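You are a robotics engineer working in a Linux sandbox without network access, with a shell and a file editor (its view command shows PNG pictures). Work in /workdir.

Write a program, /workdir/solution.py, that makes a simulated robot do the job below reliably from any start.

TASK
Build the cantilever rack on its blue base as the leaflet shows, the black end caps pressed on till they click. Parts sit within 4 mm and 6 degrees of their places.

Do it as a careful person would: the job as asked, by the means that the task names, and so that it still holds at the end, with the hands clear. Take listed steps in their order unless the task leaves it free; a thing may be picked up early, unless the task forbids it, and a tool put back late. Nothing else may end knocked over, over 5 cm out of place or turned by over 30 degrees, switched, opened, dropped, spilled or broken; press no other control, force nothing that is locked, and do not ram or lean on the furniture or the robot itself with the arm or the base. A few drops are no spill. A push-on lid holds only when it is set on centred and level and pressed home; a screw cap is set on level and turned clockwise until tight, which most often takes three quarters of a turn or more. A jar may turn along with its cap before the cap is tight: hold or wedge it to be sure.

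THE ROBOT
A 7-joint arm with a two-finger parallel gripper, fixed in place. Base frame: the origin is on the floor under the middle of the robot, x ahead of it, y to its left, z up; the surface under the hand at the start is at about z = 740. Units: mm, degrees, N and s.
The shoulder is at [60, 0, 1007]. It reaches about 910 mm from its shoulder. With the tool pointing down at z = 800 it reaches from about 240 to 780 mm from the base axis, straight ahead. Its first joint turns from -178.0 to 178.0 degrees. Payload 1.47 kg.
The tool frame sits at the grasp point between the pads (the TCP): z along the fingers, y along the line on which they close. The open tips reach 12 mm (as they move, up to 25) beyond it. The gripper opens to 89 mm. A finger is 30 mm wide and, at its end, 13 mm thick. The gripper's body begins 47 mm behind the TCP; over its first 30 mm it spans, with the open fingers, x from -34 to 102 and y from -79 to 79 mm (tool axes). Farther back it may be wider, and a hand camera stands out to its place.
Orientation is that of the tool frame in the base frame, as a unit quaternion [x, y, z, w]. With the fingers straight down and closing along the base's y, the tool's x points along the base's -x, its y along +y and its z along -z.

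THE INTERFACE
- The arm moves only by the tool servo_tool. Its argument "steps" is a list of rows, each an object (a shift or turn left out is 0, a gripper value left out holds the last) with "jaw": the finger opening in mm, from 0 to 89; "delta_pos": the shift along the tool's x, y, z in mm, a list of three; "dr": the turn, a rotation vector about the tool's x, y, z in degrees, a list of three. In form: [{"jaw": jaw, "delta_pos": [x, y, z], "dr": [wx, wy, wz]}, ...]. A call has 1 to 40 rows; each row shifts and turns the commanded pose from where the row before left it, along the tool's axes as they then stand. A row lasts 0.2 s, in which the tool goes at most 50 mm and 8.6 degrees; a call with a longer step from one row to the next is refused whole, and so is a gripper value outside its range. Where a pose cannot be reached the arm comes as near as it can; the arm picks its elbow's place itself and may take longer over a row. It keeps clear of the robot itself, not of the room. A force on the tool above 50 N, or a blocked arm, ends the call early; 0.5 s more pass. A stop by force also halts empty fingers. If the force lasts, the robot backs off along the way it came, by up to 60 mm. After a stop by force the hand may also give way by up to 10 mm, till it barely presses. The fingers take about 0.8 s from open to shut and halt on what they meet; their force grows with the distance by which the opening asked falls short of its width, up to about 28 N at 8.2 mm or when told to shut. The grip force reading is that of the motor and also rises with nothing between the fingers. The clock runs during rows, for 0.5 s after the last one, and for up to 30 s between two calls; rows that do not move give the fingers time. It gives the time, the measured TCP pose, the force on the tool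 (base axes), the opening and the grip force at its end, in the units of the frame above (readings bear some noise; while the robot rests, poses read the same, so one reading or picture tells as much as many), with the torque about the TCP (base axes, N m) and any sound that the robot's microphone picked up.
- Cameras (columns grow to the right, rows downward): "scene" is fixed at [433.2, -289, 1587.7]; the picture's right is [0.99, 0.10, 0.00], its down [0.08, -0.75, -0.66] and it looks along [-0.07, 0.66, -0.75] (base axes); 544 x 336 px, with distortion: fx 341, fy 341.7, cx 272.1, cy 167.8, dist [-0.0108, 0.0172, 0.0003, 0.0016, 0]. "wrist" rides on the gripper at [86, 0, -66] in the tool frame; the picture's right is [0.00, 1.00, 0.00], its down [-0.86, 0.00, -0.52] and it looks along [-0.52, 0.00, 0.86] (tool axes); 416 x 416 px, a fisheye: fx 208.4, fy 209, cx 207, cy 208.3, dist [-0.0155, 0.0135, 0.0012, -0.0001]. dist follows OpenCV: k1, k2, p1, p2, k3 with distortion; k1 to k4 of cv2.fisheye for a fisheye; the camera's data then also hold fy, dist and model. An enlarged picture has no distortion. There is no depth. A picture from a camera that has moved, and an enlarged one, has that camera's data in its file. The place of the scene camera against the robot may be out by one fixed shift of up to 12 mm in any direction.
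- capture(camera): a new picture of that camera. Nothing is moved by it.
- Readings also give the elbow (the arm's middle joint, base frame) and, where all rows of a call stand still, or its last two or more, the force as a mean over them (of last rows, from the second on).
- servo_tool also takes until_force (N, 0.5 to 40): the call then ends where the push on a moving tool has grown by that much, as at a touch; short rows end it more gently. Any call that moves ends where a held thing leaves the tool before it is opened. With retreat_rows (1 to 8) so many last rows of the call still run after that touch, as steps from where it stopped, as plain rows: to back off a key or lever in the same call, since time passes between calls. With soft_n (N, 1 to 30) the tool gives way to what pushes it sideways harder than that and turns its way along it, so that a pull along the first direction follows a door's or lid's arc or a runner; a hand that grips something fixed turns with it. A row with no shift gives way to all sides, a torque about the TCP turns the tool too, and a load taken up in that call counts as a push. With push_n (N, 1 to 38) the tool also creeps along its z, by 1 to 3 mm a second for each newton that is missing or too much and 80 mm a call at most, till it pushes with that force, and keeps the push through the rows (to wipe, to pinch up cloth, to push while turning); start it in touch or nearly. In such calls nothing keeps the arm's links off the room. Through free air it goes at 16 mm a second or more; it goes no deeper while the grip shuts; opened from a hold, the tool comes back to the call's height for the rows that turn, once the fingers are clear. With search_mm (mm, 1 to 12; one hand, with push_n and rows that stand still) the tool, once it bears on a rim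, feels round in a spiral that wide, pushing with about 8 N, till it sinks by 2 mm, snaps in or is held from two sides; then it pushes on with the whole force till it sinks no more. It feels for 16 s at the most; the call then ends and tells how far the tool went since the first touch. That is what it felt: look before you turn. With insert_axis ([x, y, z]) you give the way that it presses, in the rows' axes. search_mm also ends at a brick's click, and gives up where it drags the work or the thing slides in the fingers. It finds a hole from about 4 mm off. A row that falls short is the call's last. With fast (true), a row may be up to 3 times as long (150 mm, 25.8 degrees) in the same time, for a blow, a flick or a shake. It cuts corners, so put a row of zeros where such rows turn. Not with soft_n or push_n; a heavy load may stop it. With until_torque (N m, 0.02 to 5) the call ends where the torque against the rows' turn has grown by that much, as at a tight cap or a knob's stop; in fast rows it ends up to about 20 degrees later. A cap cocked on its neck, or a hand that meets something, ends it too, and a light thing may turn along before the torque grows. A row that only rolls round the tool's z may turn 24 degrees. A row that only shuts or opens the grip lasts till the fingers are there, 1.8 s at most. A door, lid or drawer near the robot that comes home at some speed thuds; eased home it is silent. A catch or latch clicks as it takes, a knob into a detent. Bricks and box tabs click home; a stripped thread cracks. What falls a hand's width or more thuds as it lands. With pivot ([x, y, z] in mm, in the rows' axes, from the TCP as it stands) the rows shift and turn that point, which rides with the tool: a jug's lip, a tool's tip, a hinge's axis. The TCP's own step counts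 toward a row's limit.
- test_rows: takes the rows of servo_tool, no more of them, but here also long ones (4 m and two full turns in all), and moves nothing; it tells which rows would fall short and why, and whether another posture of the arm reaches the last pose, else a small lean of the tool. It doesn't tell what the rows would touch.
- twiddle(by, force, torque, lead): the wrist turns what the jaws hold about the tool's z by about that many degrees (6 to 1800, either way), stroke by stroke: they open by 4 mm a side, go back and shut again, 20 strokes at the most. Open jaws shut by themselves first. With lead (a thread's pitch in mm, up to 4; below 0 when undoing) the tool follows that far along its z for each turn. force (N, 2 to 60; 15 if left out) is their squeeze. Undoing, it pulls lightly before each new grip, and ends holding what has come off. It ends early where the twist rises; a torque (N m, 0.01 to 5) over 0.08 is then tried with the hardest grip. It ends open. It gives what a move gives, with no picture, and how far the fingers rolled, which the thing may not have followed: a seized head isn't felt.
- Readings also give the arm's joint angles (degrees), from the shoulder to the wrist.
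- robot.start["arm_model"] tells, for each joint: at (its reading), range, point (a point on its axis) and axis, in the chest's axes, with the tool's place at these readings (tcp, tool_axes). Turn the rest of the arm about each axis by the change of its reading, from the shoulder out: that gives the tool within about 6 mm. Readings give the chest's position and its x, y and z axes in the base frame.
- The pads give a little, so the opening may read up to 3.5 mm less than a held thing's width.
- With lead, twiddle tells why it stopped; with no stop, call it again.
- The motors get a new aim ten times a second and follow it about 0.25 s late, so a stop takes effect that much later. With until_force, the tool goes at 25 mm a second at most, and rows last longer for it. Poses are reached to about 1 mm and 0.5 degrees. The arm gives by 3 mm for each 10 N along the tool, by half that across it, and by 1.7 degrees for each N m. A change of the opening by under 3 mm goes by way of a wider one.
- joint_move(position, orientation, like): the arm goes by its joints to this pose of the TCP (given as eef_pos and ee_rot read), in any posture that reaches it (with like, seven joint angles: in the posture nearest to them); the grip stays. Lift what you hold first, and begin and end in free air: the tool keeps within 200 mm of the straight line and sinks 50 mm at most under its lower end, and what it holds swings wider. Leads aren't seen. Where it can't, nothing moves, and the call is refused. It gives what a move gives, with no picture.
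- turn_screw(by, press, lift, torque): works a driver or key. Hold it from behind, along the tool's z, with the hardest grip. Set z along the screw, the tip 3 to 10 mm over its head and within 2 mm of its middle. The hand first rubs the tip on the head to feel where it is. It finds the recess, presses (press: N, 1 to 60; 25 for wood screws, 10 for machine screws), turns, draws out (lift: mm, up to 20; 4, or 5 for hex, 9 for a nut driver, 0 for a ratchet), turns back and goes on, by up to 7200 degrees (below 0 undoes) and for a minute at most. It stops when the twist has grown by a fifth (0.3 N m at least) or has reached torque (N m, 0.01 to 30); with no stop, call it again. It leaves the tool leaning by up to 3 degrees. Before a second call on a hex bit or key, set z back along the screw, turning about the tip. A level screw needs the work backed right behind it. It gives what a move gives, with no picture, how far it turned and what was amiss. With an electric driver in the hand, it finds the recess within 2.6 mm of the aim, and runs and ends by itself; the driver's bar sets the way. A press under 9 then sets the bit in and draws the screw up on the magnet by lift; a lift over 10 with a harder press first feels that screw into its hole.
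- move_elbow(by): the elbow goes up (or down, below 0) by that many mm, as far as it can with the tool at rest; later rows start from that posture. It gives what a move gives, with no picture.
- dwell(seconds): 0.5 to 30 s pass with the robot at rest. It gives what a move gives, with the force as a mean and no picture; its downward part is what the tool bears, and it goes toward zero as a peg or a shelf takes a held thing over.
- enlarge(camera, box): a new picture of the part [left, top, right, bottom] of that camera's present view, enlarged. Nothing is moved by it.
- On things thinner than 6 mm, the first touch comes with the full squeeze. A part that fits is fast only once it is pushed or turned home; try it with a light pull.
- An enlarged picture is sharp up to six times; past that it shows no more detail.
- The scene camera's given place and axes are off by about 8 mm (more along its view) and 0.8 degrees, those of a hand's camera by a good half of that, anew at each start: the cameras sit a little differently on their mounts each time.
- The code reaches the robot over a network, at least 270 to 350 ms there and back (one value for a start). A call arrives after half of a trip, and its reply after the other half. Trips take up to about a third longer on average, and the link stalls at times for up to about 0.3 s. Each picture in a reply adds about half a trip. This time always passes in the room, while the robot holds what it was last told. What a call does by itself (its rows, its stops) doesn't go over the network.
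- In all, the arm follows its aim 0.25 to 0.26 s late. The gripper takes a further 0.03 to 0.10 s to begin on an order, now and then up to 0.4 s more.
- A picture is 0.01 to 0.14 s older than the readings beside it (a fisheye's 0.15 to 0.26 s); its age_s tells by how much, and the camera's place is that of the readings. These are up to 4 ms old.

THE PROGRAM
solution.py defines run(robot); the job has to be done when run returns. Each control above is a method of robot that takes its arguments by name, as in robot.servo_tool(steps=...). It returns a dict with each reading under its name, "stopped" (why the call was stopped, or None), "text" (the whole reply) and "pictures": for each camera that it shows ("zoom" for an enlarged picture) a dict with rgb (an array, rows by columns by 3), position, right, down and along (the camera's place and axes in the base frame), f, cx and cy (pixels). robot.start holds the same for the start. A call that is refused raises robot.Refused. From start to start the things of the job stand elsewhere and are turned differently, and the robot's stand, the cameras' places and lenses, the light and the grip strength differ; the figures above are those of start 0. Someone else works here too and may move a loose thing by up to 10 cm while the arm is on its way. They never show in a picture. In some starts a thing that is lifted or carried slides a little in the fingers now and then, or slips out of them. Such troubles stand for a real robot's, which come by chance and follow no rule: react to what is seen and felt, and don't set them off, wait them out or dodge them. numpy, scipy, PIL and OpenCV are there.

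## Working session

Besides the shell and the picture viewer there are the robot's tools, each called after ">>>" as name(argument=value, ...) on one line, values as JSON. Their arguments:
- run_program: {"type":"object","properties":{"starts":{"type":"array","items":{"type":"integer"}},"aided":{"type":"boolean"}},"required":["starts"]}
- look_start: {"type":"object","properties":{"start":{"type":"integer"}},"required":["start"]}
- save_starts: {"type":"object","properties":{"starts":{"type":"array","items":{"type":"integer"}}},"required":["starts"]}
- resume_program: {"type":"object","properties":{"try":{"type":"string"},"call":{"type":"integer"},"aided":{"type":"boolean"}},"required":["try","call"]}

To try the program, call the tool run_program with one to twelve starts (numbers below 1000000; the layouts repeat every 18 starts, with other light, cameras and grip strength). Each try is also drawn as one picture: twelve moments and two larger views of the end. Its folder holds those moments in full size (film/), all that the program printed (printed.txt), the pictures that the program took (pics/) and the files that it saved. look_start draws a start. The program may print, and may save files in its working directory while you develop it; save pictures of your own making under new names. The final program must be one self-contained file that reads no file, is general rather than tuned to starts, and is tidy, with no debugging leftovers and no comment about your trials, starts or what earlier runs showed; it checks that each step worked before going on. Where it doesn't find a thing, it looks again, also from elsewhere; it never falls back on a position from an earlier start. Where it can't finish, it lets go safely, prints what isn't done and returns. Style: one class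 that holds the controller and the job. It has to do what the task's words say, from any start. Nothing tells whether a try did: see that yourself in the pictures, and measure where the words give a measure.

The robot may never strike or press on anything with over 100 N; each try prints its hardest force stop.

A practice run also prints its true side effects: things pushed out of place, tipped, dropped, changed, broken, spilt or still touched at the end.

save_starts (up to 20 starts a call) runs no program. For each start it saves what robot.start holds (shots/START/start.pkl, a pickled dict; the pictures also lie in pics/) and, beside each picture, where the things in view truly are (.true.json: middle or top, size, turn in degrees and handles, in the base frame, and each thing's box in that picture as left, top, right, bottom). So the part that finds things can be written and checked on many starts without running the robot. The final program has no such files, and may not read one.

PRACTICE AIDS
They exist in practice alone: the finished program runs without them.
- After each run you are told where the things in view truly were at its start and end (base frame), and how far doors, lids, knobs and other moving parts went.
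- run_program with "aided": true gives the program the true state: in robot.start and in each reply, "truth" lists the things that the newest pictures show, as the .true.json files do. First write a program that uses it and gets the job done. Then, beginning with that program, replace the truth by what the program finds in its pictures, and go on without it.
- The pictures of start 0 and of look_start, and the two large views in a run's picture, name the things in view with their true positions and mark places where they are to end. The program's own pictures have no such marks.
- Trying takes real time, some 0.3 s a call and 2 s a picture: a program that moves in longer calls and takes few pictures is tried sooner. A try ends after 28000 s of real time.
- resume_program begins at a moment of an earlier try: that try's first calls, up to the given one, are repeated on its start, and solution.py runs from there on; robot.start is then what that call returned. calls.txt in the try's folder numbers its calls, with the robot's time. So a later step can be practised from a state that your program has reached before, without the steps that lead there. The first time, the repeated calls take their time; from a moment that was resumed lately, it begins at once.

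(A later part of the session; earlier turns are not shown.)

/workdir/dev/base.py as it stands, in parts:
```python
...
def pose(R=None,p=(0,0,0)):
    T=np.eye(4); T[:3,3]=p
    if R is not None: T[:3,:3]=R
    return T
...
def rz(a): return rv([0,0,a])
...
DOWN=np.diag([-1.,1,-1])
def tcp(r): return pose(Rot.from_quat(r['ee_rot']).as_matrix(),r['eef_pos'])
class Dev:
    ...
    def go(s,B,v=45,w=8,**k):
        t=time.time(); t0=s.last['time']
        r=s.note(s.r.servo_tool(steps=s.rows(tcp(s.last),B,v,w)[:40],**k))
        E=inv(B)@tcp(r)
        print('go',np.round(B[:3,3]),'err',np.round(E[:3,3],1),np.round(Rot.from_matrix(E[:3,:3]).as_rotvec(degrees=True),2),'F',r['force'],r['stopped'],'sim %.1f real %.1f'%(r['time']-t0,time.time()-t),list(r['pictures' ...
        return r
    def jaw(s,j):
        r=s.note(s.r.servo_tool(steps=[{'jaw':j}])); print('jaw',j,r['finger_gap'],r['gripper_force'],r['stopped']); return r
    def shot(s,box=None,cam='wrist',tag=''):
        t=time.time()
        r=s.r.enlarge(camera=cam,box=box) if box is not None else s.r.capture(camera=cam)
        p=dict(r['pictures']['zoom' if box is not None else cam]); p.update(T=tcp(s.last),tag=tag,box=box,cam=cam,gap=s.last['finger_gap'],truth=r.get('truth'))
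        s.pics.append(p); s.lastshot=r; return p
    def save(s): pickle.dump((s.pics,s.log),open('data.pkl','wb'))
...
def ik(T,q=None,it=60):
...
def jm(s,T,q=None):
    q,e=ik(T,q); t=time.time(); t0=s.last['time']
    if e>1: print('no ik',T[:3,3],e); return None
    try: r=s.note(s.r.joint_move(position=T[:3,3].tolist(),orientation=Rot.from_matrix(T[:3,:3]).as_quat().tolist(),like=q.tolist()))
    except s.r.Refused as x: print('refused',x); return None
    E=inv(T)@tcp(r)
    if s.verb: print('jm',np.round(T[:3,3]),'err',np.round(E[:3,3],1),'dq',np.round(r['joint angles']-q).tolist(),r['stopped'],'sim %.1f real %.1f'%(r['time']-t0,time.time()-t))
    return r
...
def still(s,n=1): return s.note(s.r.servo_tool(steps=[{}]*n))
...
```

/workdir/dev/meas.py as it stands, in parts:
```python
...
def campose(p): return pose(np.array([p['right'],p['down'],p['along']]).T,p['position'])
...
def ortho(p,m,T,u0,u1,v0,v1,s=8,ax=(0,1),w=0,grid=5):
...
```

```bash
cd /workdir; cat dev/meas.py; cat dev/mont.py; ls start0 start0/pics; cat shots/0/pics/*scene*.true.json | head -c 3000
```

```text
# measuring tool: parametric edge fit over many views
import sys,pickle;sys.path.insert(0,'/workdir/dev');from base import *
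from scipy.optimize import least_squares
from scipy.ndimage import map_coordinates
from mont import mont
np.set_printoptions(suppress=True,precision=2,linewidth=170)
GAM=[1.]
def campose(p): return pose(np.array([p['right'],p['down'],p['along']]).T,p['position'])
def P6(x): return pose(rv(x[3:6]),x[:3])
def box(x0,x1,y0,y1,z0,z1): return np.array([[x0,y0,z0],[x1,y1,z1]],float)
def bedges(B,n=12):
    # points, tangents, n1, n2, owner
    pts=[];tan=[];n1=[];n2=[];own=[];I=np.eye(3)
    for k,b in enumerate(B):
        for a in range(3):
            u,v=(a+1)%3,(a+2)%3
            for i in (0,1):
                for j in (0,1):
                    for t in np.linspace(.08,.92,n):
                        p=np.zeros(3);p[a]=b[0,a]+t*(b[1,a]-b[0,a]);p[u]=b[i,u];p[v]=b[j,v]
                        pts.append(p);tan.append(I[a]);n1.append(I[u]*(2*i-1));n2.append(I[v]*(2*j-1));own.append(k)
    return [np.array(x) for x in (pts,tan,n1,n2,own)]
def cast(o,P,B,sh):
    d=P-o; d[np.abs(d)<1e-9]=1e-9; B=np.array(B); a=(B[None,:,0]+sh-o)/d[:,None]; b=(B[None,:,1]-sh-o)/d[:,None]
    t0=np.minimum(a,b).max(2);t1=np.maximum(a,b).min(2); return np.where(t0<t1,t0,np.inf)
def proj(p,C,X,fs=1):
    Y=(X-C[:3,3])@C[:3,:3]; return Y[:,:2]/Y[:,2:]*p['f']*fs+[p['cx'],p['cy']]
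def match(p,C,T,B,L,crease,n=12,skip=None):
    pts,tan,n1,n2,own=bedges(B,n); Cl=inv(T)@C; o=Cl[:3,3]; v=o-pts; v/=np.linalg.norm(v,axis=1)[:,None]
    f1=(v*n1).sum(1);f2=(v*n2).sum(1)
    ok=((f1>0)!=(f2>0))|(crease&(f1>0)&(f2>0)); ok&=(np.abs(f1)>.06)&(np.abs(f2)>.06)
    t=cast(o,pts,B,-.3); t[np.arange(len(pts)),own]=np.inf; ok&=t.min(1)>1
    if skip: ok&=~skip(pts,own)
    uv=proj(p,Cl,pts); d=proj(p,Cl,pts+tan*.1)-uv; d/=np.linalg.norm(d,axis=1)[:,None]; nn=d[:,::-1]*[1,-1]
    h,w=p['rgb'].shape[:2]; ok&=(uv>L+3).all(1)&(uv<np.array([w,h])-L-3).all(1)
    i=np.nonzero(ok)[0]; s=np.arange(-L-2,L+2.01,.25)
    im=(p['rgb'].astype(np.float32)/255)**GAM[0]*255
    pr=0
    for k in (-2,-1,0,1,2):
        Q=uv[i,None]+nn[i,None]*s[None,:,None]+k*d[i,None]
        pr=pr+np.stack([map_coordinates(im[...,c],[Q[...,1],Q[...,0]],order=1) for c in range(3)],-1)/5
    g=pr[:,8:]-pr[:,:-8]; g=g-.6*g.mean(2,keepdims=True); g=np.linalg.norm(g,axis=2); s=s[4:-4]
    from scipy.ndimage import gaussian_filter1d
    g=gaussian_filter1d(g,2,axis=1)
    k=g.argmax(1); good=(g.max(1)>8)&(k>0)&(k<len(s)-1) if len(i) else np.zeros(0,bool)
    i=i[good]; k=k[good]; g=g[good]; j=np.arange(len(k)); a,b,c=g[j,k-1],g[j,k],g[j,k+1]; q=uv[i]+nn[i]*(s[k]+.125*(a-c)/(a-2*b+c))[:,None]
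    N=np.cross(tan[i],v[i]); N/=np.linalg.norm(N,axis=1)[:,None]; N*=np.sign((N*(n1[i]+n2[i])).sum(1))[:,None]
    sil=(f1[i]>0)!=(f2[i]>0); sg=np.sign(((proj(p,Cl,pts[i]+N*.1)-uv[i])*nn[i]).sum(1))
    return i,q,nn[i]*sg[:,None],sil*1.,sil[:,None]*N*(np.abs((N*n1[i]).sum(1))+np.abs((N*n2[i]).sum(1))-1)[:,None]
def fit(views,model,x0,free,mount,Ls=(12,6,4,3,2,2),crease=False,cal=False,n=12,skip=None,verb=True,prior=0.02):
    x=dict(x0); m=np.array(mount,float)
    def T_of(x): return pose(rz(x['yaw'])@rx(x.get('rx',0))@ry(x.get('ry',0)),[x['x'],x['y'],x['z']])
    for L in Ls:
        M=[match(p,campose(p)@P6(m),T_of(x),model(x),L,crease,n,skip) for p in views]
        def res(v):
            y=dict(x); y.update(zip(free,v)); mm=v[len(free):] if cal else m
            pts=bedges(model(y),n)[0]; T=inv(T_of(y))
            return np.concatenate([((proj(p,T@campose(p)@P6(mm),pts[i]-y.get('rho',0)*N,1+mm[6]/100)+mm[7:9]-q)*nn).sum(1)+y.get('bias',0)*sil for p,(i,q,nn,sil,N) in zip(views,M)]+[prior*(v-v0)])
        v0=np.r_[[x[k] for k in free],m[:9] if cal else []]
        if cal and cal<9:
            r=least_squares(lambda v:res(np.r_[v,m[cal:]]),v0[:len(free)+cal],loss='cauchy',f_scale=L/5); r.x=np.r_[r.x,m[cal:]]
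        else: r=least_squares(res,v0,loss='cauchy',f_scale=L/5)
        x.update(zip(free,r.x))
        if cal: m=r.x[len(free):]
    if verb: print({k:round(float(x[k]),2) for k in free},m if cal else '','med',np.median(np.abs(r.fun)).round(2),len(r.fun))
    return x,m,T_of(x)
def draw(p,m,T,B,z=2):
    im=cv2.resize(p['rgb'],None,fx=z,fy=z,interpolation=cv2.INTER_CUBIC); pts,tan,n1,n2,own=bedges(B,25); Cl=inv(T)@campose(p)@P6(m)
    ok=cast(Cl[:3,3],pts,B,.15).min(1)>1
    for u in proj(p,Cl,pts[ok]):
        if abs(u).max()<2000: cv2.circle(im,(int(((u[0]+.5)*z-.5)*8),int(((u[1]+.5)*z-.5)*8)),6,(255,0,255),-1,cv2.LINE_AA,3)
    return im
def ortho(p,m,T,u0,u1,v0,v1,s=8,ax=(0,1),w=0,grid=5):
    # picture resampled on a plane of frame T
    U,V=np.meshgrid(np.arange(u0,u1,1/s),np.arange(v1,v0,-1/s)); X=np.full(U.shape+(3,),float(w)); X[...,ax[0]]=U; X[...,ax[1]]=V
    q=proj(p,inv(T)@campose(p)@P6(m),X.reshape(-1,3)).reshape(U.shape+(2,)).astype(np.float32)
    im=cv2.remap(p['rgb'],q[...,0],q[...,1],cv2.INTER_CUBIC)
    for u in np.arange(np.ceil(u0/grid)*grid,u1,grid):
        for v in np.arange(np.ceil(v0/grid)*grid,v1,grid): cv2.circle(im,(int(round((u-u0)*s)),int(round((v1-v)*s))),1,(255,0,255) if u and v else (0,255,255),-1)
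        if round(u/grid)%2==0: cv2.putText(im,'%d'%u,(int((u-u0)*s)-8,10),0,.35,(255,0,0),1)
    for v in np.arange(np.ceil(v0/grid/2)*grid*2,v1,grid*2): cv2.putText(im,'%d'%v,(0,int((v1-v)*s)+3),0,.35,(255,0,0),1)
    return im
import cv2,numpy as np
def mont(ims,cols,fn,size=416,labels=None):
    o=[]
    for k,i in enumerate(ims):
        h,w=i.shape[:2]; s=size/max(h,w); j=np.zeros((size,size,3),np.uint8); i=cv2.resize(i,None,fx=s,fy=s,interpolation=cv2.INTER_AREA if s<1 else cv2.INTER_CUBIC)[:size,:size]; j[:i.shape[0],:i.shape[1]]=i
        cv2.putText(j,str(labels[k] if labels is not None else k),(4,16),0,.55,(255,0,255),2); o.append(j)
    while len(o)%cols: o.append(o[0]*0)
    cv2.imwrite(fn,np.vstack([np.hstack(o[i:i+cols]) for i in range(0,len(o),cols)])[...,::-1])
start0:
pics

start0/pics:
000_scene.json
000_scene.png
000_wrist.json
000_wrist.png
{"time_s": 0.0, "things": [{"name": "blue rack base", "centre": [262.0, 375.0, 771.0], "size": [212.0, 160.0, 62.0], "yaw": -48.0, "tilt": 0, "foot_top_z": [740.0, 802.0], "box": [204, 141, 283, 215]}, {"name": "blue upright", "centre": [705.0, 274.0, 860.0], "size": [25.0, 46.0, 240.0], "yaw": -17.0, "tilt": 0, "foot_top_z": [740.0, 980.0], "box": [383, 159, 420, 224]}, {"name": "blue upright", "centre": [602.0, 323.0, 878.0], "size": [25.0, 46.0, 240.0], "yaw": -112.0, "tilt": 0, "foot_top_z": [758.0, 998.0], "box": [345, 137, 376, 203]}, {"name": "orange arm", "centre": [-5.0, 618.0, 774.0], "size": [20.0, 98.0, 46.0], "yaw": -61.0, "tilt": 0, "foot_top_z": [751.0, 797.0], "box": [165, 106, 195, 121]}, {"name": "yellow stop pin", "centre": [468.0, 388.0, 759.0], "size": [14.0, 14.0, 38.0], "yaw": 28.0, "tilt": 0, "foot_top_z": [740.0, 778.0], "box": [306, 173, 311, 183]}, {"name": "orange arm", "centre": [22.0,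 569.0, 774.0], "size": [20.0, 98.0, 46.0], "yaw": -61.0, "tilt": 0, "foot_top_z": [751.0, 797.0], "box": [168, 116, 199, 131]}, {"name": "yellow stop pin", "centre": [413.0, 37.0, 759.0], "size": [14.0, 14.0, 38.0], "yaw": 177.0, "tilt": 0, "foot_top_z": [740.0, 778.0], "box": [278, 282, 284, 291]}, {"name": "orange arm", "centre": [-58.0, 664.0, 750.0], "size": [20.0, 98.0, 46.0], "yaw": 149.0, "tilt": 16, "foot_top_z": [715.0, 786.0], "box": [160, 102, 183, 122]}, {"name": "yellow stop pin", "centre": [350.0, 108.0, 759.0], "size": [14.0, 14.0, 38.0], "yaw": -162.0, "tilt": 0, "foot_top_z": [740.0, 778.0], "box": [256, 252, 262, 262]}, {"name": "orange arm", "centre": [137.0, 704.0, 773.0], "size": [20.0, 98.0, 46.0], "yaw": -37.0, "tilt": 13, "foot_top_z": [739.0, 806.0], "box": [212, 94, 235, 109]}, {"name": "yellow stop pin", "centre": [294.0, 203.0, 759.0], "size": [14.0, 14.0, 38.0], "yaw": 148.0, "tilt": 0, "foot_top_z": [740.0, 778.0], "box": [240, 219, 246, 229]}, {"name": "orange arm", "centre": [147.0, 567.0, 774.0], "size": [20.0, 98.0, 46.0], "yaw": -15.0, "tilt": 0, "foot_top_z": [751.0, 797.0], "box": [208, 115, 227, 138]}, {"name": "yellow stop pin", "centre": [621.0, 149.0, 759.0], "size": [14.0, 14.0, 38.0], "yaw": -17.0, "tilt": 0, "foot_top_z": [740.0, 778.0], "box": [360, 248, 368, 258]}, {"name": "orange arm", "centre": [-12.0, 469.0, 746.0], "size": [20.0, 98.0, 46.0], "yaw": 153.0, "tilt": 0, "foot_top_z": [723.0, 769.0], "box": [153, 137, 179, 165]}, {"name": "yellow stop pin", "centre": [528.0, 181.0, 759.0], "size": [14.0, 14.0, 38.0], "yaw": -156.0, "tilt": 0, "foot_top_z": [740.0, 778.0], "box": [325, 233, 331, 243]}, {"name": "green back tie", "centre": [433.0, 483.0, 762.0], "size": [200.0, 15.0, 41.0], "yaw": 80.0, "tilt": 2, "foot_top_z":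 [740.0, 785.0], "box": [289, 130, 307, 180]}]}
```

View /workdir/start0/pics/000_scene.png

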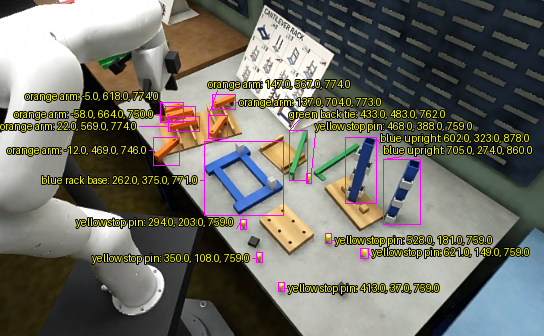

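```bash
cd /workdir; python3 -c "
import json,glob,numpy as np
for s in range(18):
    th={}
    for f in sorted(glob.glob(f'shots/{s}/pics/*.true.json')):
        for t in json.load(open(f))['things']: th[(t['name'],tuple(t['centre']))]=t
    print('L',s)
    for k in sorted(th):
        t=th[k]; c=t['centre']
        if 'pin' in t['name'] and t['tilt']<3: continue
        print('  ',t['name'].split()[-1][:3],[int(v) for v in c],'r%d a%d'%(np.hypot(c[0]-60,c[1]),np.degrees(np.arctan2(c[1],c[0]-60))),'y',int(t['yaw']),'t',t['tilt'],end=';')
    print()
" | tr -s ' '
```

```text
L 0
 bas [262, 375, 771] r425 a61 y -48 t 0; upr [602, 323, 878] r630 a30 y -112 t 0; upr [705, 274, 860] r700 a23 y -17 t 0; tie [433, 483, 762] r610 a52 y 80 t 2; arm [-58, 664, 750] r674 a100 y 149 t 16; arm [-12, 469, 746] r474 a98 y 153 t 0; arm [-5, 618, 774] r621 a96 y -61 t 0; arm [22, 569, 774] r570 a93 y -61 t 0; arm [137, 704, 773] r708 a83 y -37 t 13; arm [147, 567, 774] r573 a81 y -15 t 0;
L 1
 bas [398, 310, 771] r458 a42 y -41 t 0; upr [443, 121, 860] r401 a17 y -152 t 0; upr [685, 326, 860] r704 a27 y -179 t 0; tie [498, 405, 762] r596 a42 y -35 t 0; arm [104, 547, 750] r548 a85 y -123 t 16; arm [109, 456, 750] r458 a83 y -147 t 16; arm [187, 592, 750] r605 a77 y -63 t 16; arm [297, 717, 750] r755 a71 y -95 t 90; arm [310, 548, 774] r602 a65 y -99 t 3; arm [390, 482, 760] r584 a55 y -74 t 119;
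L 2
 bas [332, 375, 771] r463 a54 y -45 t 0; upr [487, 172, 785] r460 a21 y -29 t 90; upr [595, 84, 860] r541 a8 y 33 t 0; tie [466, 509, 762] r651 a51 y -45 t 0; tie [661, 376, 747] r708 a32 y -31 t 90; arm [79, 649, 750] r649 a88 y -7 t 16; arm [148, 434, 759] r442 a78 y 45 t 96; arm [173, 720, 755] r728 a81 y -140 t 21; arm [193, 577, 759] r592 a77 y 141 t 90; arm [197, 504, 759] r522 a74 y 144 t 90; arm [341, 589, 750] r652 a64 y -36 t 16;
L 3
 bas [135, 453, 771] r459 a80 y -3 t 0; upr [413, 356, 860] r501 a45 y -169 t 0; upr [507, 450, 860] r634 a45 y -45 t 0; tie [228, 715, 747] r734 a76 y -76 t 90; arm [-304, 528, 750] r641 a124 y -173 t 16; arm [-193, 408, 763] r480 a121 y 23 t 27; arm [-167, 570, 774] r613 a111 y 140 t 0; arm [-112, 455, 774] r486 a110 y -3 t 0; arm [-38, 336, 750] r350 a106 y 83 t 16; arm [-32, 624, 763] r630 a98 y 28 t 180;
L 4
 bas [245, 393, 771] r434 a64 y -11 t 0; upr [517, 502, 878] r678 a47 y -161 t 0; upr [683, 520, 860] r811 a39 y 31 t 0; tie [412, 665, 747] r752 a62 y -90 t 90; arm [-119, 392, 750] r430 a114 y 103 t 16; arm [-104, 470, 750] r497 a109 y 45 t 16; arm [-59, 323, 755] r344 a110 y 99 t 10; arm [-21, 585, 755] r590 a97 y -106 t 21; arm [15, 476, 765] r478 a95 y 5 t 22; arm [92, 604, 763] r604 a86 y 102 t 180;
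L 5
 bas [336, 367, 771] r459 a53 y -91 t 0; upr [428, 635, 860] r733 a59 y 1 t 0; upr [749, 502, 860] r852 a36 y 69 t 0; tie [309, 516, 762] r572 a64 y 3 t 0; arm [-138, 383, 750] r431 a117 y 84 t 90; arm [-74, 309, 758] r336 a113 y -7 t 87; arm [-54, 490, 758] r503 a103 y -90 t 48; arm [-12, 581, 750] r585 a97 y 3 t 90; arm [40, 498, 774] r498 a92 y -7 t 0; arm [177, 540, 750] r552 a77 y -2 t 16;
L 6
 bas [337, 273, 771] r388 a44 y -42 t 0; upr [427, 393, 780] r537 a46 y -139 t 81; upr [540, 163, 860] r506 a18 y 49 t 0; tie [637, 371, 747] r685 a32 y -40 t 90; arm [32, 513, 750] r513 a93 y -176 t 16; arm [154, 352, 751] r364 a75 y 65 t 16; arm [172, 679, 750] r688 a80 y -4 t 16; arm [182, 509, 773] r523 a76 y -40 t 2; arm [203, 425, 774] r448 a71 y -43 t 0; arm [267, 422, 753] r470 a63 y 145 t 32; pin [467, 317, 759] r515 a37 y 39 t 5; pin [627, 612, 747] r834 a47 y -78 t 90;
L 7
 bas [360, 361, 771] r469 a50 y -179 t 0; upr [417, 220, 860] r419 a31 y -35 t 0; upr [619, 167, 860] r583 a16 y 34 t 0; tie [513, 323, 762] r556 a35 y 95 t 0; arm [331, 600, 759] r658 a65 y 47 t 90; arm [395, 727, 750] r800 a65 y 158 t 16; arm [396, 574, 774] r665 a59 y 27 t 0; arm [519, 676, 750] r817 a55 y 6 t 90; arm [522, 569, 774] r732 a50 y -90 t 0; arm [523, 513, 774] r691 a47 y -90 t 0;
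L 8
 bas [507, 226, 771] r500 a26 y -87 t 0; upr [547, -153, 860] r510 a-17 y 35 t 0; upr [611, 192, 765] r583 a19 y 159 t 85; tie [788, 129, 747] r739 a10 y -104 t 90; arm [409, 491, 759] r602 a54 y 98 t 90; arm [467, 645, 755] r762 a57 y -81 t 10; arm [555, 379, 754] r623 a37 y 89 t 100; arm [562, 548, 765] r743 a47 y -95 t 22; arm [577, 476, 774] r702 a42 y -112 t 0; arm [689, 598, 750] r867 a43 y 2 t 16; pin [537, 344, 747] r588 a35 y 101 t 90;
L 9
 bas [312, 279, 771] r375 a47 y 44 t 0; upr [420, 190, 860] r407 a27 y 157 t 0; upr [752, 353, 763] r776 a27 y 137 t 90; tie [431, 403, 762] r547 a47 y -45 t 0; arm [112, 417, 755] r420 a82 y 136 t 10; arm [172, 603, 759] r613 a79 y 131 t 90; arm [199, 354, 750] r380 a68 y 111 t 16; arm [223, 706, 750] r724 a76 y 22 t 90; arm [231, 487, 755] r516 a70 y -132 t 10; arm [292, 551, 759] r597 a67 y 148 t 90;
L 10
 bas [403, 304, 771] r458 a41 y -45 t 0; upr [656, 102, 860] r604 a9 y 112 t 0; upr [693, 396, 860] r746 a32 y 97 t 0; tie [479, 409, 762] r585 a44 y -50 t 0; arm [53, 541, 750] r541 a90 y -129 t 16; arm [119, 461, 770] r464 a82 y 152 t 9; arm [137, 601, 750] r605 a82 y 53 t 90; arm [242, 436, 759] r472 a67 y 147 t 90; arm [289, 625, 770] r665 a69 y -7 t 10; arm [632, 481, 750] r747 a40 y 11 t 16;
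L 11
 bas [350, -270, 771] r396 a-42 y -90 t 0; upr [447, -416, 860] r568 a-47 y -9 t 0; upr [661, -377, 764] r709 a-32 y 179 t 96; tie [478, -269, 762] r497 a-32 y -95 t 0; arm [217, -136, 750] r207 a-40 y -8 t 16; arm [281, -87, 759] r237 a-21 y 71 t 90; arm [356, 96, 750] r311 a17 y -87 t 16; arm [470, 51, 770] r413 a7 y 51 t 10; arm [498, -138, 760] r459 a-17 y -72 t 119; arm [516, -90, 771] r464 a-11 y -99 t 10;
L 12
 bas [199, 375, 771] r399 a69 y 3 t 0; upr [389, 578, 878] r665 a60 y 77 t 0; upr [565, 540, 860] r739 a46 y -73 t 0; tie [157, 559, 762] r567 a80 y 166 t 0; arm [-195, 423, 750] r493 a121 y -7 t 16; arm [-148, 538, 758] r576 a111 y -90 t 46; arm [-120, 305, 756] r354 a120 y 92 t 107; arm [-75, 529, 774] r545 a104 y 0 t 0; arm [0, 298, 750] r303 a101 y 99 t 16; arm [47, 436, 750] r436 a91 y 16 t 16;
L 13
 bas [277, 412, 771] r465 a62 y -1 t 0; upr [557, 466, 860] r681 a43 y 159 t 0; upr [665, 439, 860] r747 a35 y -164 t 0; tie [272, 534, 762] r574 a68 y -1 t 0; arm [-129, 527, 750] r559 a109 y 174 t 16; arm [-104, 425, 755] r455 a111 y 92 t 10; arm [-52, 311, 759] r330 a109 y 107 t 90; arm [12, 548, 762] r550 a95 y -161 t 32; arm [59, 310, 755] r310 a90 y 78 t 21; arm [102, 533, 762] r534 a85 y 140 t 31;
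L 14
 bas [332, 305, 771] r408 a48 y -44 t 0; upr [503, -52, 860] r446 a-6 y 133 t 0; upr [545, 24, 860] r485 a2 y 130 t 0; tie [462, 390, 762] r560 a44 y -29 t 0; arm [50, 450, 759] r450 a91 y 1 t 90; arm [124, 658, 750] r661 a84 y 106 t 16; arm [152, 504, 774] r512 a79 y -179 t 0; arm [207, 605, 774] r622 a76 y -44 t 0; arm [243, 232, 750] r295 a51 y 44 t 16; arm [276, 461, 755] r509 a64 y 117 t 21;
L 15
 bas [350, -270, 771] r396 a-42 y -90 t 0; upr [452, -548, 878] r673 a-54 y 39 t 0; upr [565, -638, 860] r813 a-51 y 96 t 0; tie [500, -281, 762] r522 a-32 y -98 t 0; arm [217, -273, 750] r314 a-60 y 0 t 16; arm [336, 120, 750] r300 a23 y 150 t 16; arm [384, -101, 759] r339 a-17 y 50 t 90; arm [454, -106, 774] r408 a-15 y 44 t 0; arm [488, 131, 750] r447 a17 y 40 t 16; arm [559, 65, 750] r503 a7 y 176 t 16;
L 16
 bas [163, 414, 771] r426 a76 y -2 t 0; upr [398, 671, 860] r751 a63 y -146 t 0; upr [613, 455, 763] r716 a39 y -86 t 90; tie [182, 541, 762] r554 a77 y 1 t 0; arm [-207, 582, 750] r640 a114 y 8 t 16; arm [-202, 351, 750] r438 a126 y -169 t 16; arm [-132, 506, 774] r541 a110 y -143 t 0; arm [-119, 419, 759] r455 a113 y 12 t 90; arm [-8, 274, 761] r282 a103 y 96 t 113; arm [3, 428, 759] r431 a97 y -142 t 90;
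L 17
 bas [447, 177, 771] r425 a24 y -93 t 0; upr [364, -36, 773] r306 a-6 y -86 t 98; upr [578, 32, 860] r518 a3 y 42 t 0; tie [725, 131, 747] r677 a11 y 56 t 90; arm [323, 321, 750] r414 a50 y 129 t 90; arm [327, 416, 757] r494 a57 y -1 t 97; arm [404, 571, 750] r666 a58 y -114 t 16; arm [486, 344, 772] r547 a38 y 176 t 180; arm [513, 480, 765] r660 a46 y -131 t 31; arm [662, 409, 750] r727 a34 y 172 t 16;
```

```bash
cd /workdir; python3 -c "
import pickle,numpy as np,sys
sys.path.insert(0,'dev')
from mont import mont
ims=[]
for s in range(18):
    d=pickle.load(open(f'shots/{s}/start.pkl','rb')); p=d['pictures']['scene']; e=d['eef_pos']
    print(s,np.round(e),'az %d'%np.degrees(np.arctan2(e[1],e[0]-60)),np.round(d['joint angles']),np.round(p['position']),np.round(p['along'],2),d['chest position'])
    if s in(3,8,11,15,17,7): ims.append(p['rgb'])
import cv2
cv2.imwrite('/tmp/a.png',np.vstack([np.hstack(ims[:3]),np.hstack(ims[3:])])[...,::-1])
print(d['text'][:1500])
"
```

```text
0 [  96.  353. 1068.] az 84 [ 83. -24.   1. 124.   0.  80. -96.] [ 433. -289. 1588.] [-0.07  0.66 -0.75] [-0.0, 0.1, 1007.0]
1 [ 442. -137. 1012.] az -19 [-104.  -45.   64.  121.   40.   85.  126.] [ -90.  698. 1663.] [ 0.51 -0.29 -0.81] [0.1, -0.1, 1007.0]
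2 [ 444.  244. 1013.] az 32 [  33.   -4.   -1.  114.   -0.   70. -148.] [-653.  909. 1585.] [ 0.73 -0.37 -0.57] [-0.1, 0.1, 1007.2]
3 [ 370.  129. 1080.] az 22 [  69.  -35.  -33.  124.  -18.   87. -138.] [ 938.  258. 1436.] [-0.74  0.12 -0.67] [0.1, 0.1, 1007.1]
4 [  20.  375. 1054.] az 96 [ 96. -20.  -0. 122.   0.  77. -84.] [ 921.   35. 1511.] [-0.61  0.42 -0.67] [-0.0, -0.1, 1006.8]
5 [231. 288. 997.] az 59 [  60.  -28.   -0.  138.   -0.   70. -121.] [ 900. -127. 1427.] [-0.51  0.59 -0.63] [-0.3, -0.1, 1007.0]
6 [ 259.  426. 1048.] az 65 [  64.   -2.    1.  106.    0.   76. -115.] [ 443. -736. 1681.] [-0.03  0.78 -0.63] [-0.0, -0.1, 1007.1]
7 [ 281.  249. 1026.] az 48 [  48.  -29.    1.  134.    0.   74. -132.] [ 291.  946. 1666.] [ 0.17 -0.56 -0.81] [-0.3, 0.1, 1007.0]
8 [ 459.   50. 1081.] az 7 [  86.  -37.  -57.  112.  -30.   90. -145.] [-232.  902. 1756.] [ 0.57 -0.47 -0.67] [-0.1, 0.1, 1007.1]
9 [ 446. -125. 1056.] az -17 [-102.  -43.   60.  115.   36.   90.  130.] [-262.  431. 1601.] [ 0.65 -0.02 -0.76] [-0.1, -0.1, 1007.1]
10 [ 323.  306. 1000.] az 49 [  48.  -14.    1.  126.    0.   68. -131.] [ 724. -489. 1889.] [-0.25  0.57 -0.78] [-0.1, 0.1, 1007.0]
11 [ 393. -209. 1060.] az -32 [-40. -17.   7. 119.   2.  78. 146.] [ 130.  503. 1401.] [ 0.31 -0.74 -0.6 ] [-0.0, 0.0, 1007.0]
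12 [ 162.  490. 1074.] az 78 [  78.    4.    0.   94.    0.   81. -102.] [-482.  247. 1579.] [ 0.62  0.24 -0.75] [-0.1, 0.0, 1006.9]
13 [ 362.   44. 1089.] az 8 [  72.  -49.  -38.  125.  -28.   96. -139.] [1057.  176. 1488.] [-0.73  0.15 -0.67] [-0.1, -0.1, 1007.1]
14 [455. 279. 998.] az 35 [  31.    2.    5.  110.   -0.   68. -145.] [-408.  498. 1532.] [ 0.73 -0.07 -0.68] [-0.0, -0.1, 1007.0]
15 [ 456.  -77. 1036.] az -10 [-43. -17.  28. 121.   8.  74. 162.] [ -276. -1186.  1575.] [ 0.52  0.63 -0.57] [0.0, -0.0, 1007.0]
16 [ 319.  308. 1038.] az 49 [  48.  -15.    1.  121.    0.   74. -130.] [-402.  233. 1705.] [ 0.48  0.28 -0.83] [0.1, -0.0, 1007.1]
17 [ 465.  258. 1037.] az 32 [  30.    0.    2.  105.    0.   75. -148.] [ -70.  668. 1586.] [ 0.53 -0.37 -0.76] [-0.1, -0.2, 1007.1]
time: 0.0
eef_pos: [465.0, 258.0, 1037.4]
ee_rot: [0.0, 1.0, 0.0, 0.0]
force: [-0.4, 0.4, 0.2]
moment: [0.04, 0.0, 0.0]
finger_gap: 88.8
gripper_force: 0.0
joint angles: [30.5, 0.2, 2.1, 105.1, 0.0, 74.7, -147.5]
elbow: [108.3, 30.6, 1300.3]
chest position: [-0.1, -0.2, 1007.1]
chest axes: [[1.0, 0.0, 0.0], [0.0, 1.0, 0.0], [0.0, 0.0, 1.0]]
```

View /tmp/a.png

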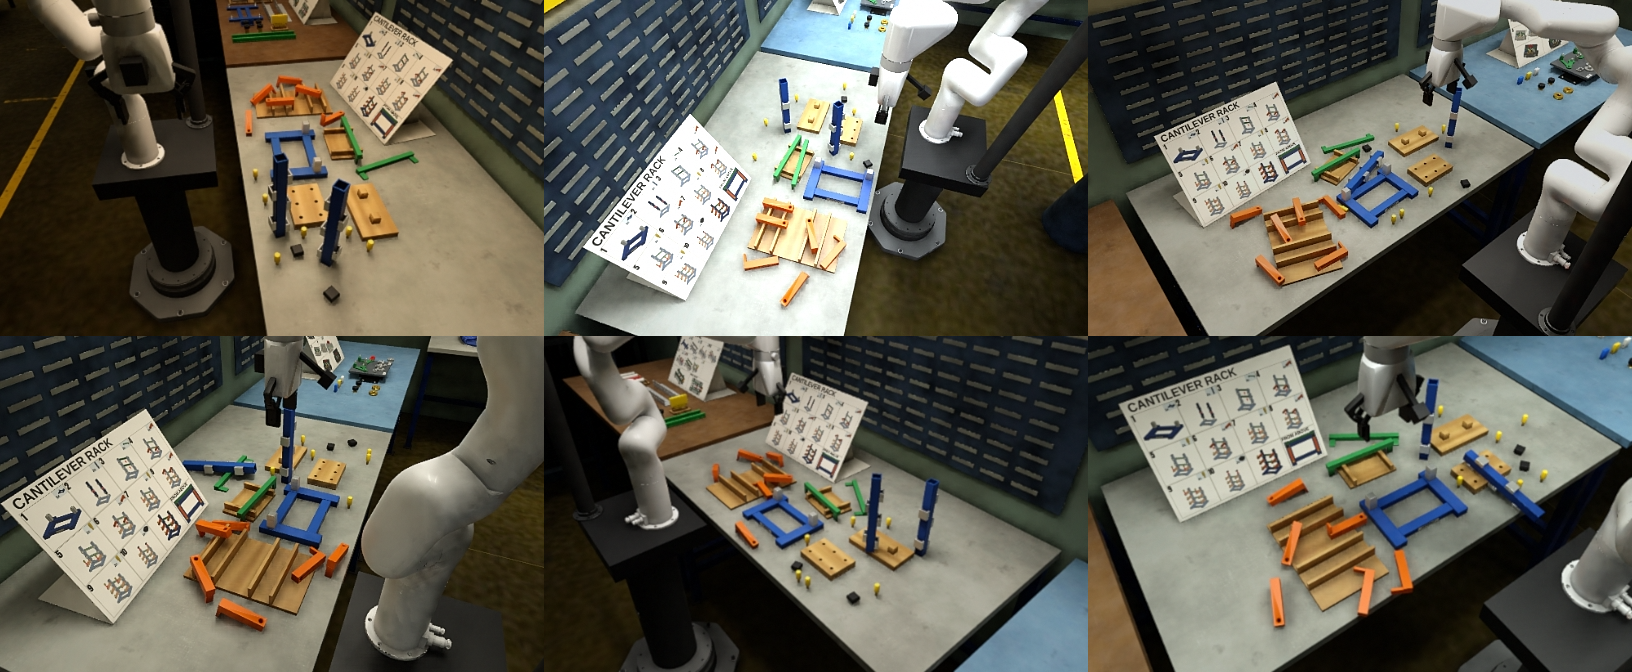

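```bash
cd /workdir; cat > solution.py <<'E'
import sys; sys.path.insert(0,'/workdir/dev')
from base import *
def run(robot):
    d=Dev(robot); d.verb=False
    p=robot.start['pictures']['scene']; C=np.array(p['position']); R=np.array([p['right'],p['down'],p['along']]).T
    T=tcp(d.last); T[2,3]=1150; d.go(T)
    def snap(P,half,tag):
        Y=(P-C)@R; u=Y[:2]/Y[2]*p['f']+[p['cx'],p['cy']]; h=half/Y[2]*p['f']
        w=h*1.62; u[0]=np.clip(u[0],w,544-w); u[1]=np.clip(u[1],h,336-h)
        d.shot([int(u[0]-w),int(u[1]-h),int(u[0]+w),int(u[1]+h)],cam='scene',tag=tag)
    P=np.array([430,130,1200.]); v=P-C; v/=np.linalg.norm(v); print(v)
    for g in (24,):
        d.jaw(g)
        for name,roll in (('x',0),('x',90),('x',-90),('x',45),('x',170),('d',0),('d',90),('d',-90)):
            if name=='x':
                z=np.array([1.,0,0]); z-=v*(z@v); z/=np.linalg.norm(z); y=v; x=np.cross(y,z); Rr=np.array([x,y,z]).T@rz(roll)
            else: Rr=rz(180+roll)@DOWN
            T=pose(Rr,P+Rr[:,2]*90)
            if T[2,3]<1080: T[2,3]=1080
            best=min((ik(T,np.array([20,-20,0,110,j5,60,j7])) for j5 in(0,90,-90) for j7 in(0,120,-120)),key=lambda a:a[1]+abs(a[0][6])/1000+abs(a[0][4])/1000)
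            if d.jm(T,best[0]) is None: continue
            d.still(2); snap(T[:3,3]-Rr[:,2]*110,150,f'{name}{roll}'); d.pics[-1]['q']=d.last['joint angles']
            if roll==0: d.shot(cam='scene',tag='full'); d.pics[-1]['q']=d.last['joint angles']
    d.save()
E
python3 -c "
import pickle,numpy as np
for s,u in ((3,(197,123)),(7,(433,178)),(15,(45,182))):
    p=pickle.load(open(f'shots/{s}/start.pkl','rb'))['pictures']['scene']; R=np.array([p['right'],p['down'],p['along']]).T
    d=R@[(u[0]-p['cx'])/p['f'],(u[1]-p['cy'])/p['f'],1]; c=np.array(p['position']); print(c+d*(745-c[2])/d[2])
"
```

```text
[-100.60920675  160.95398431  745.        ]
[-85.52804941 193.4726696  745.        ]
[-114.96290465  137.10866855  745.        ]
```

>>> run_program(starts=[18])

```text
start 18: the program ran to its end; ended at 49 s after 28 calls; force stops 0; side effects: none; picture: runs/008_start18/film.png
truly, at the start (base frame, mm): blue rack base middle [262.0, 375.0, 771.0], turned -48.0 degrees; blue upright middle [705.0, 274.0, 860.0], turned -17.0 degrees; blue upright middle [602.0, 323.0, 878.0], turned -112.0 degrees; orange arm middle [-5.0, 618.0, 774.0], turned -61.0 degrees; yellow stop pin middle [468.0, 388.0, 759.0], turned 28.0 degrees; orange arm middle [22.0, 569.0, 774.0], turned -61.0 degrees; yellow stop pin middle [413.0, 37.0, 759.0], turned 177.0 degrees; orange arm middle [-58.0, 664.0, 750.0], turned 149.0 degrees; yellow stop pin middle [350.0, 108.0, 759.0], turned -162.0 degrees; orange arm middle [137.0, 704.0, 773.0], turned -37.0 degrees; yellow stop pin middle [294.0, 203.0, 759.0], turned 148.0 degrees; orange arm middle [147.0, 567.0, 774.0], turned -15.0 degrees; yellow stop pin middle [621.0, 149.0, 759.0], turned -17.0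 degrees; orange arm middle [-12.0, 469.0, 746.0], turned 153.0 degrees; yellow stop pin middle [528.0, 181.0, 759.0], turned -156.0 degrees; green back tie middle [433.0, 483.0, 762.0], turned 80.0 degrees
truly, at the end (base frame, mm): blue rack base middle [262.0, 375.0, 771.0], turned -48.0 degrees; blue upright middle [705.0, 274.0, 860.0], turned -17.0 degrees; blue upright middle [602.0, 323.0, 878.0], turned -112.0 degrees; orange arm middle [-5.0, 618.0, 774.0], turned -61.0 degrees; yellow stop pin middle [468.0, 388.0, 759.0], turned 28.0 degrees; orange arm middle [22.0, 569.0, 774.0], turned -61.0 degrees; yellow stop pin middle [413.0, 37.0, 759.0], turned 177.0 degrees; orange arm middle [-58.0, 664.0, 750.0], turned 149.0 degrees; yellow stop pin middle [350.0, 108.0, 759.0], turned -162.0 degrees; orange arm middle [137.0, 704.0, 773.0], turned -37.0 degrees; yellow stop pin middle [294.0, 203.0, 759.0], turned 148.0 degrees; orange arm middle [147.0, 567.0, 774.0], turned -15.0 degrees; yellow stop pin middle [621.0, 149.0, 759.0], turned -17.0 degrees; orange arm middle [-12.0, 469.0, 746.0], turned 153.0 degrees; yellow stop pin middle [528.0, 181.0, 759.0], turned -156.0 degrees; green back tie middle [433.0, 483.0, 762.0], turned 80.0 degrees
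go [ 227.  392. 1150.] err [ 0.6 -0.3  0.5] [-0.11  0.    0.  ] F [-0.8, 0.3, -0.8] None sim 1.2 real 0.6 []
[ 0.23048997  0.91750903 -0.32411658]
jaw 24 23.4 0.0 None
```

```bash
cd /workdir; python3 -c "
import pickle,numpy as np,cv2
P,L=pickle.load(open('runs/008_start18/data.pkl','rb'))
ims=[cv2.resize(p['rgb'],(544,336)) for p in P]
for i,p in zip(ims,P): cv2.putText(i,p['tag'],(4,16),0,.6,(255,0,255),2)
while len(ims)%3: ims.append(ims[0]*0)
cv2.imwrite('/tmp/a.png',np.vstack([np.hstack(ims[i:i+3]) for i in range(0,len(ims),3)])[...,::-1])
for p in P: print(p['tag'],np.round(p['q']),p['f'])
"
```

```text
x0 [ -18.  -42.   32.  141. -118.   23.  -58.] 663.0
full [ -18.  -42.   32.  141. -118.   23.  -58.] 440.6
x90 [   1.  -36.   19.  143. -117.   34.   23.] 663.0
x-90 [ -10.  -39.   27.  142. -117.   28. -153.] 663.0
x45 [   3.  -36.   18.  143. -117.   34.  -23.] 663.0
x170 [   5.  -36.   16.  144. -116.   36.  101.] 663.0
d0 [ 19. -16.   0. 110.  -0.  86.  20.] 648.4
full [ 19. -16.   0. 110.  -0.  86.  20.] 440.6
d90 [ 23. -16.  -3. 110.  -1.  86. -70.] 648.4
d-90 [ 16. -16.   3. 110.   1.  86. 108.] 648.4
```

View /tmp/a.png

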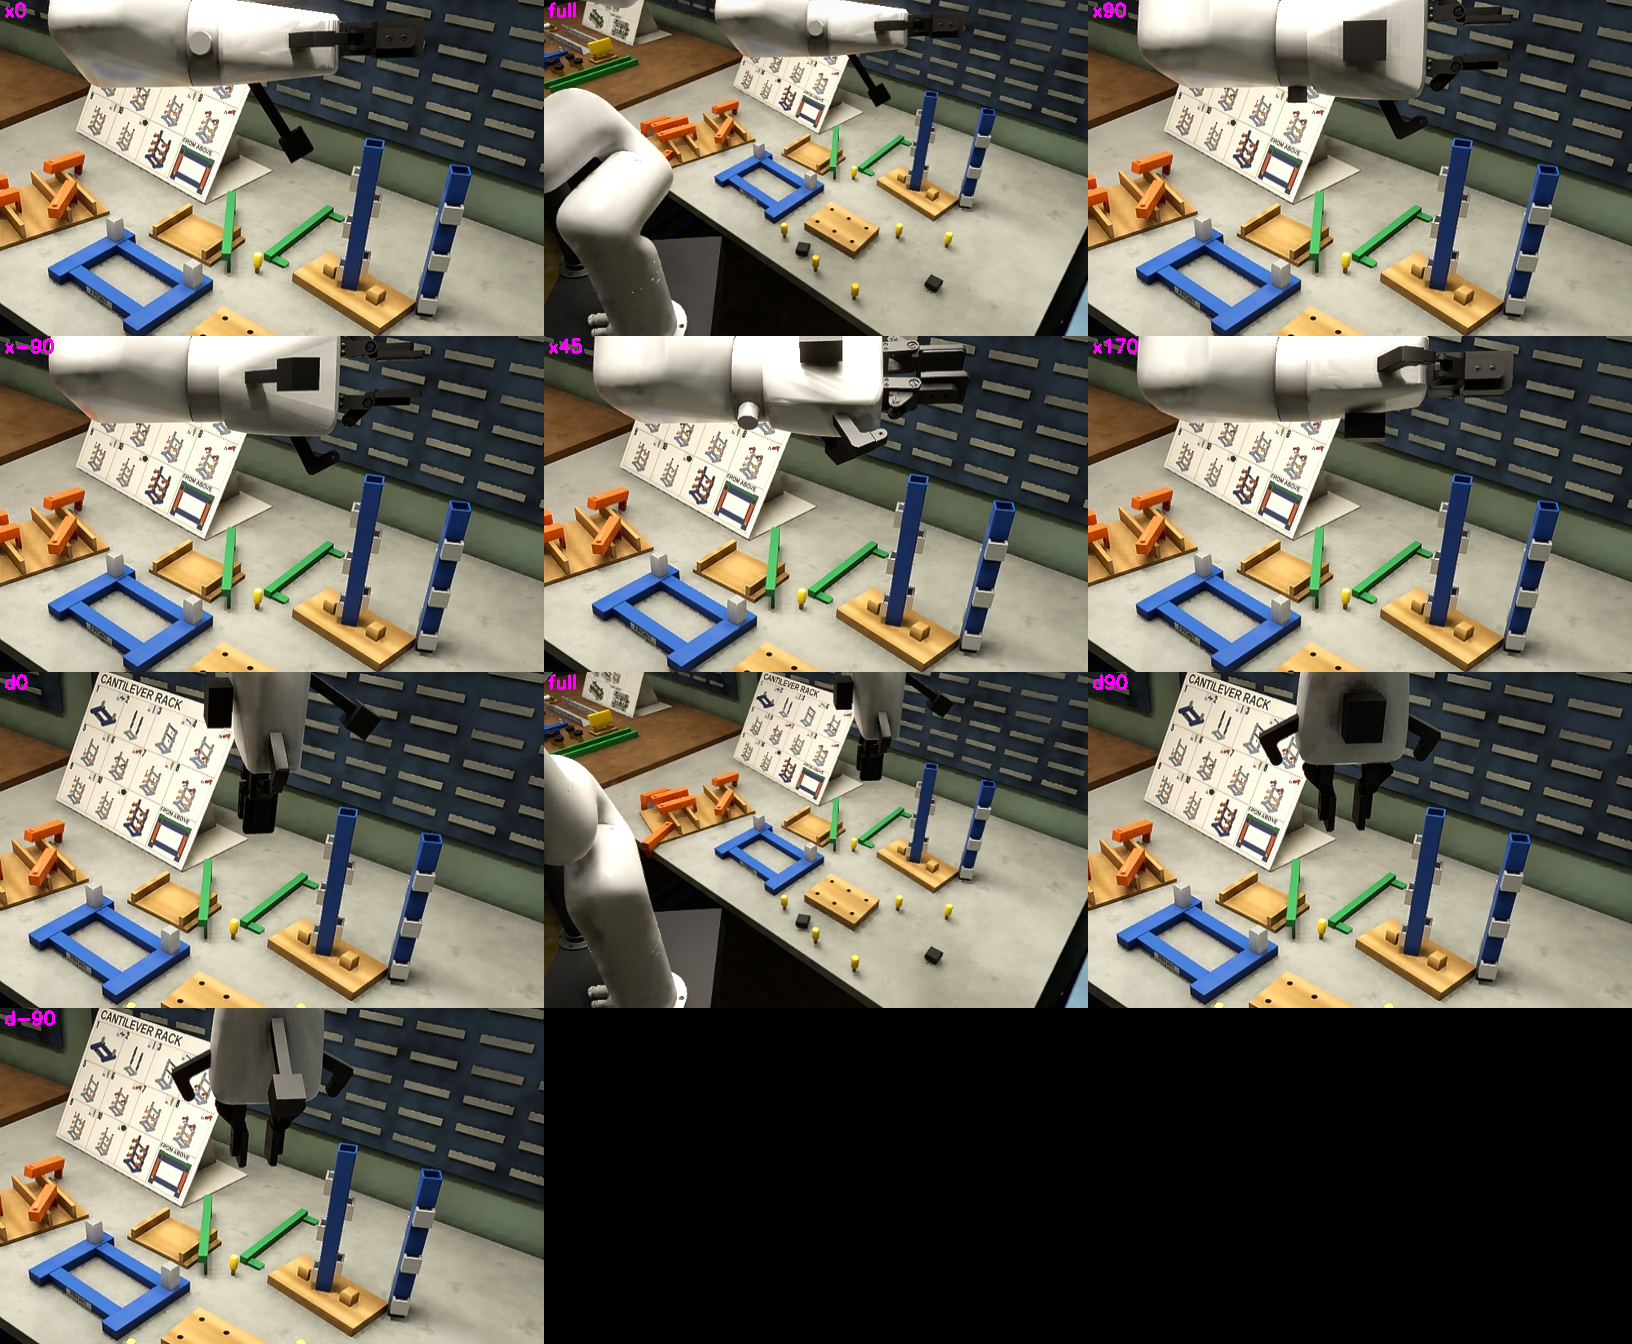

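```bash
cd /workdir; cat > /tmp/g.py <<'E'
import sys;sys.path.insert(0,'/workdir/dev')
from meas import *
P,L=pickle.load(open('runs/008_start18/data.pkl','rb'))
m=np.zeros(6)
a=ortho(P[0],m,P[0]['T'],-300,50,-60,120,s=2.3,ax=(2,0),grid=10)
b=ortho(P[5],m,P[5]['T'],-300,50,-90,90,s=2.3,ax=(2,0),grid=10)
c=ortho(P[2],m,P[2]['T'],-300,50,-90,90,s=2.3,ax=(2,1),grid=10)
d=ortho(P[3],m,P[3]['T'],-300,50,-90,90,s=2.3,ax=(2,1),grid=10)
e=ortho(P[6],m,P[6]['T'],-300,50,-70,110,s=2.3,ax=(2,0),grid=10)
f=ortho(P[8],m,P[8]['T'],-300,50,-90,90,s=2.3,ax=(2,1),grid=10)
im=np.vstack([np.hstack([a,b]),np.hstack([c,d]),np.hstack([e,f])])
im=((im/255.)**.6*255).astype(np.uint8)
cv2.imwrite('/tmp/a.png',im[...,::-1])
for k in (0,5,2,3,6,8): print((inv(P[k]['T'])@campose(P[k]))[:3,3])
E
python3 /tmp/g.py
```

```text
[  -1.01 -629.11  -90.96]
[-112.51  618.87  -89.6 ]
[-629.05   -0.61  -92.46]
[628.83   2.16 -90.77]
[-142.89  578.36 -292.54]
[-577.52 -143.77 -292.89]
```

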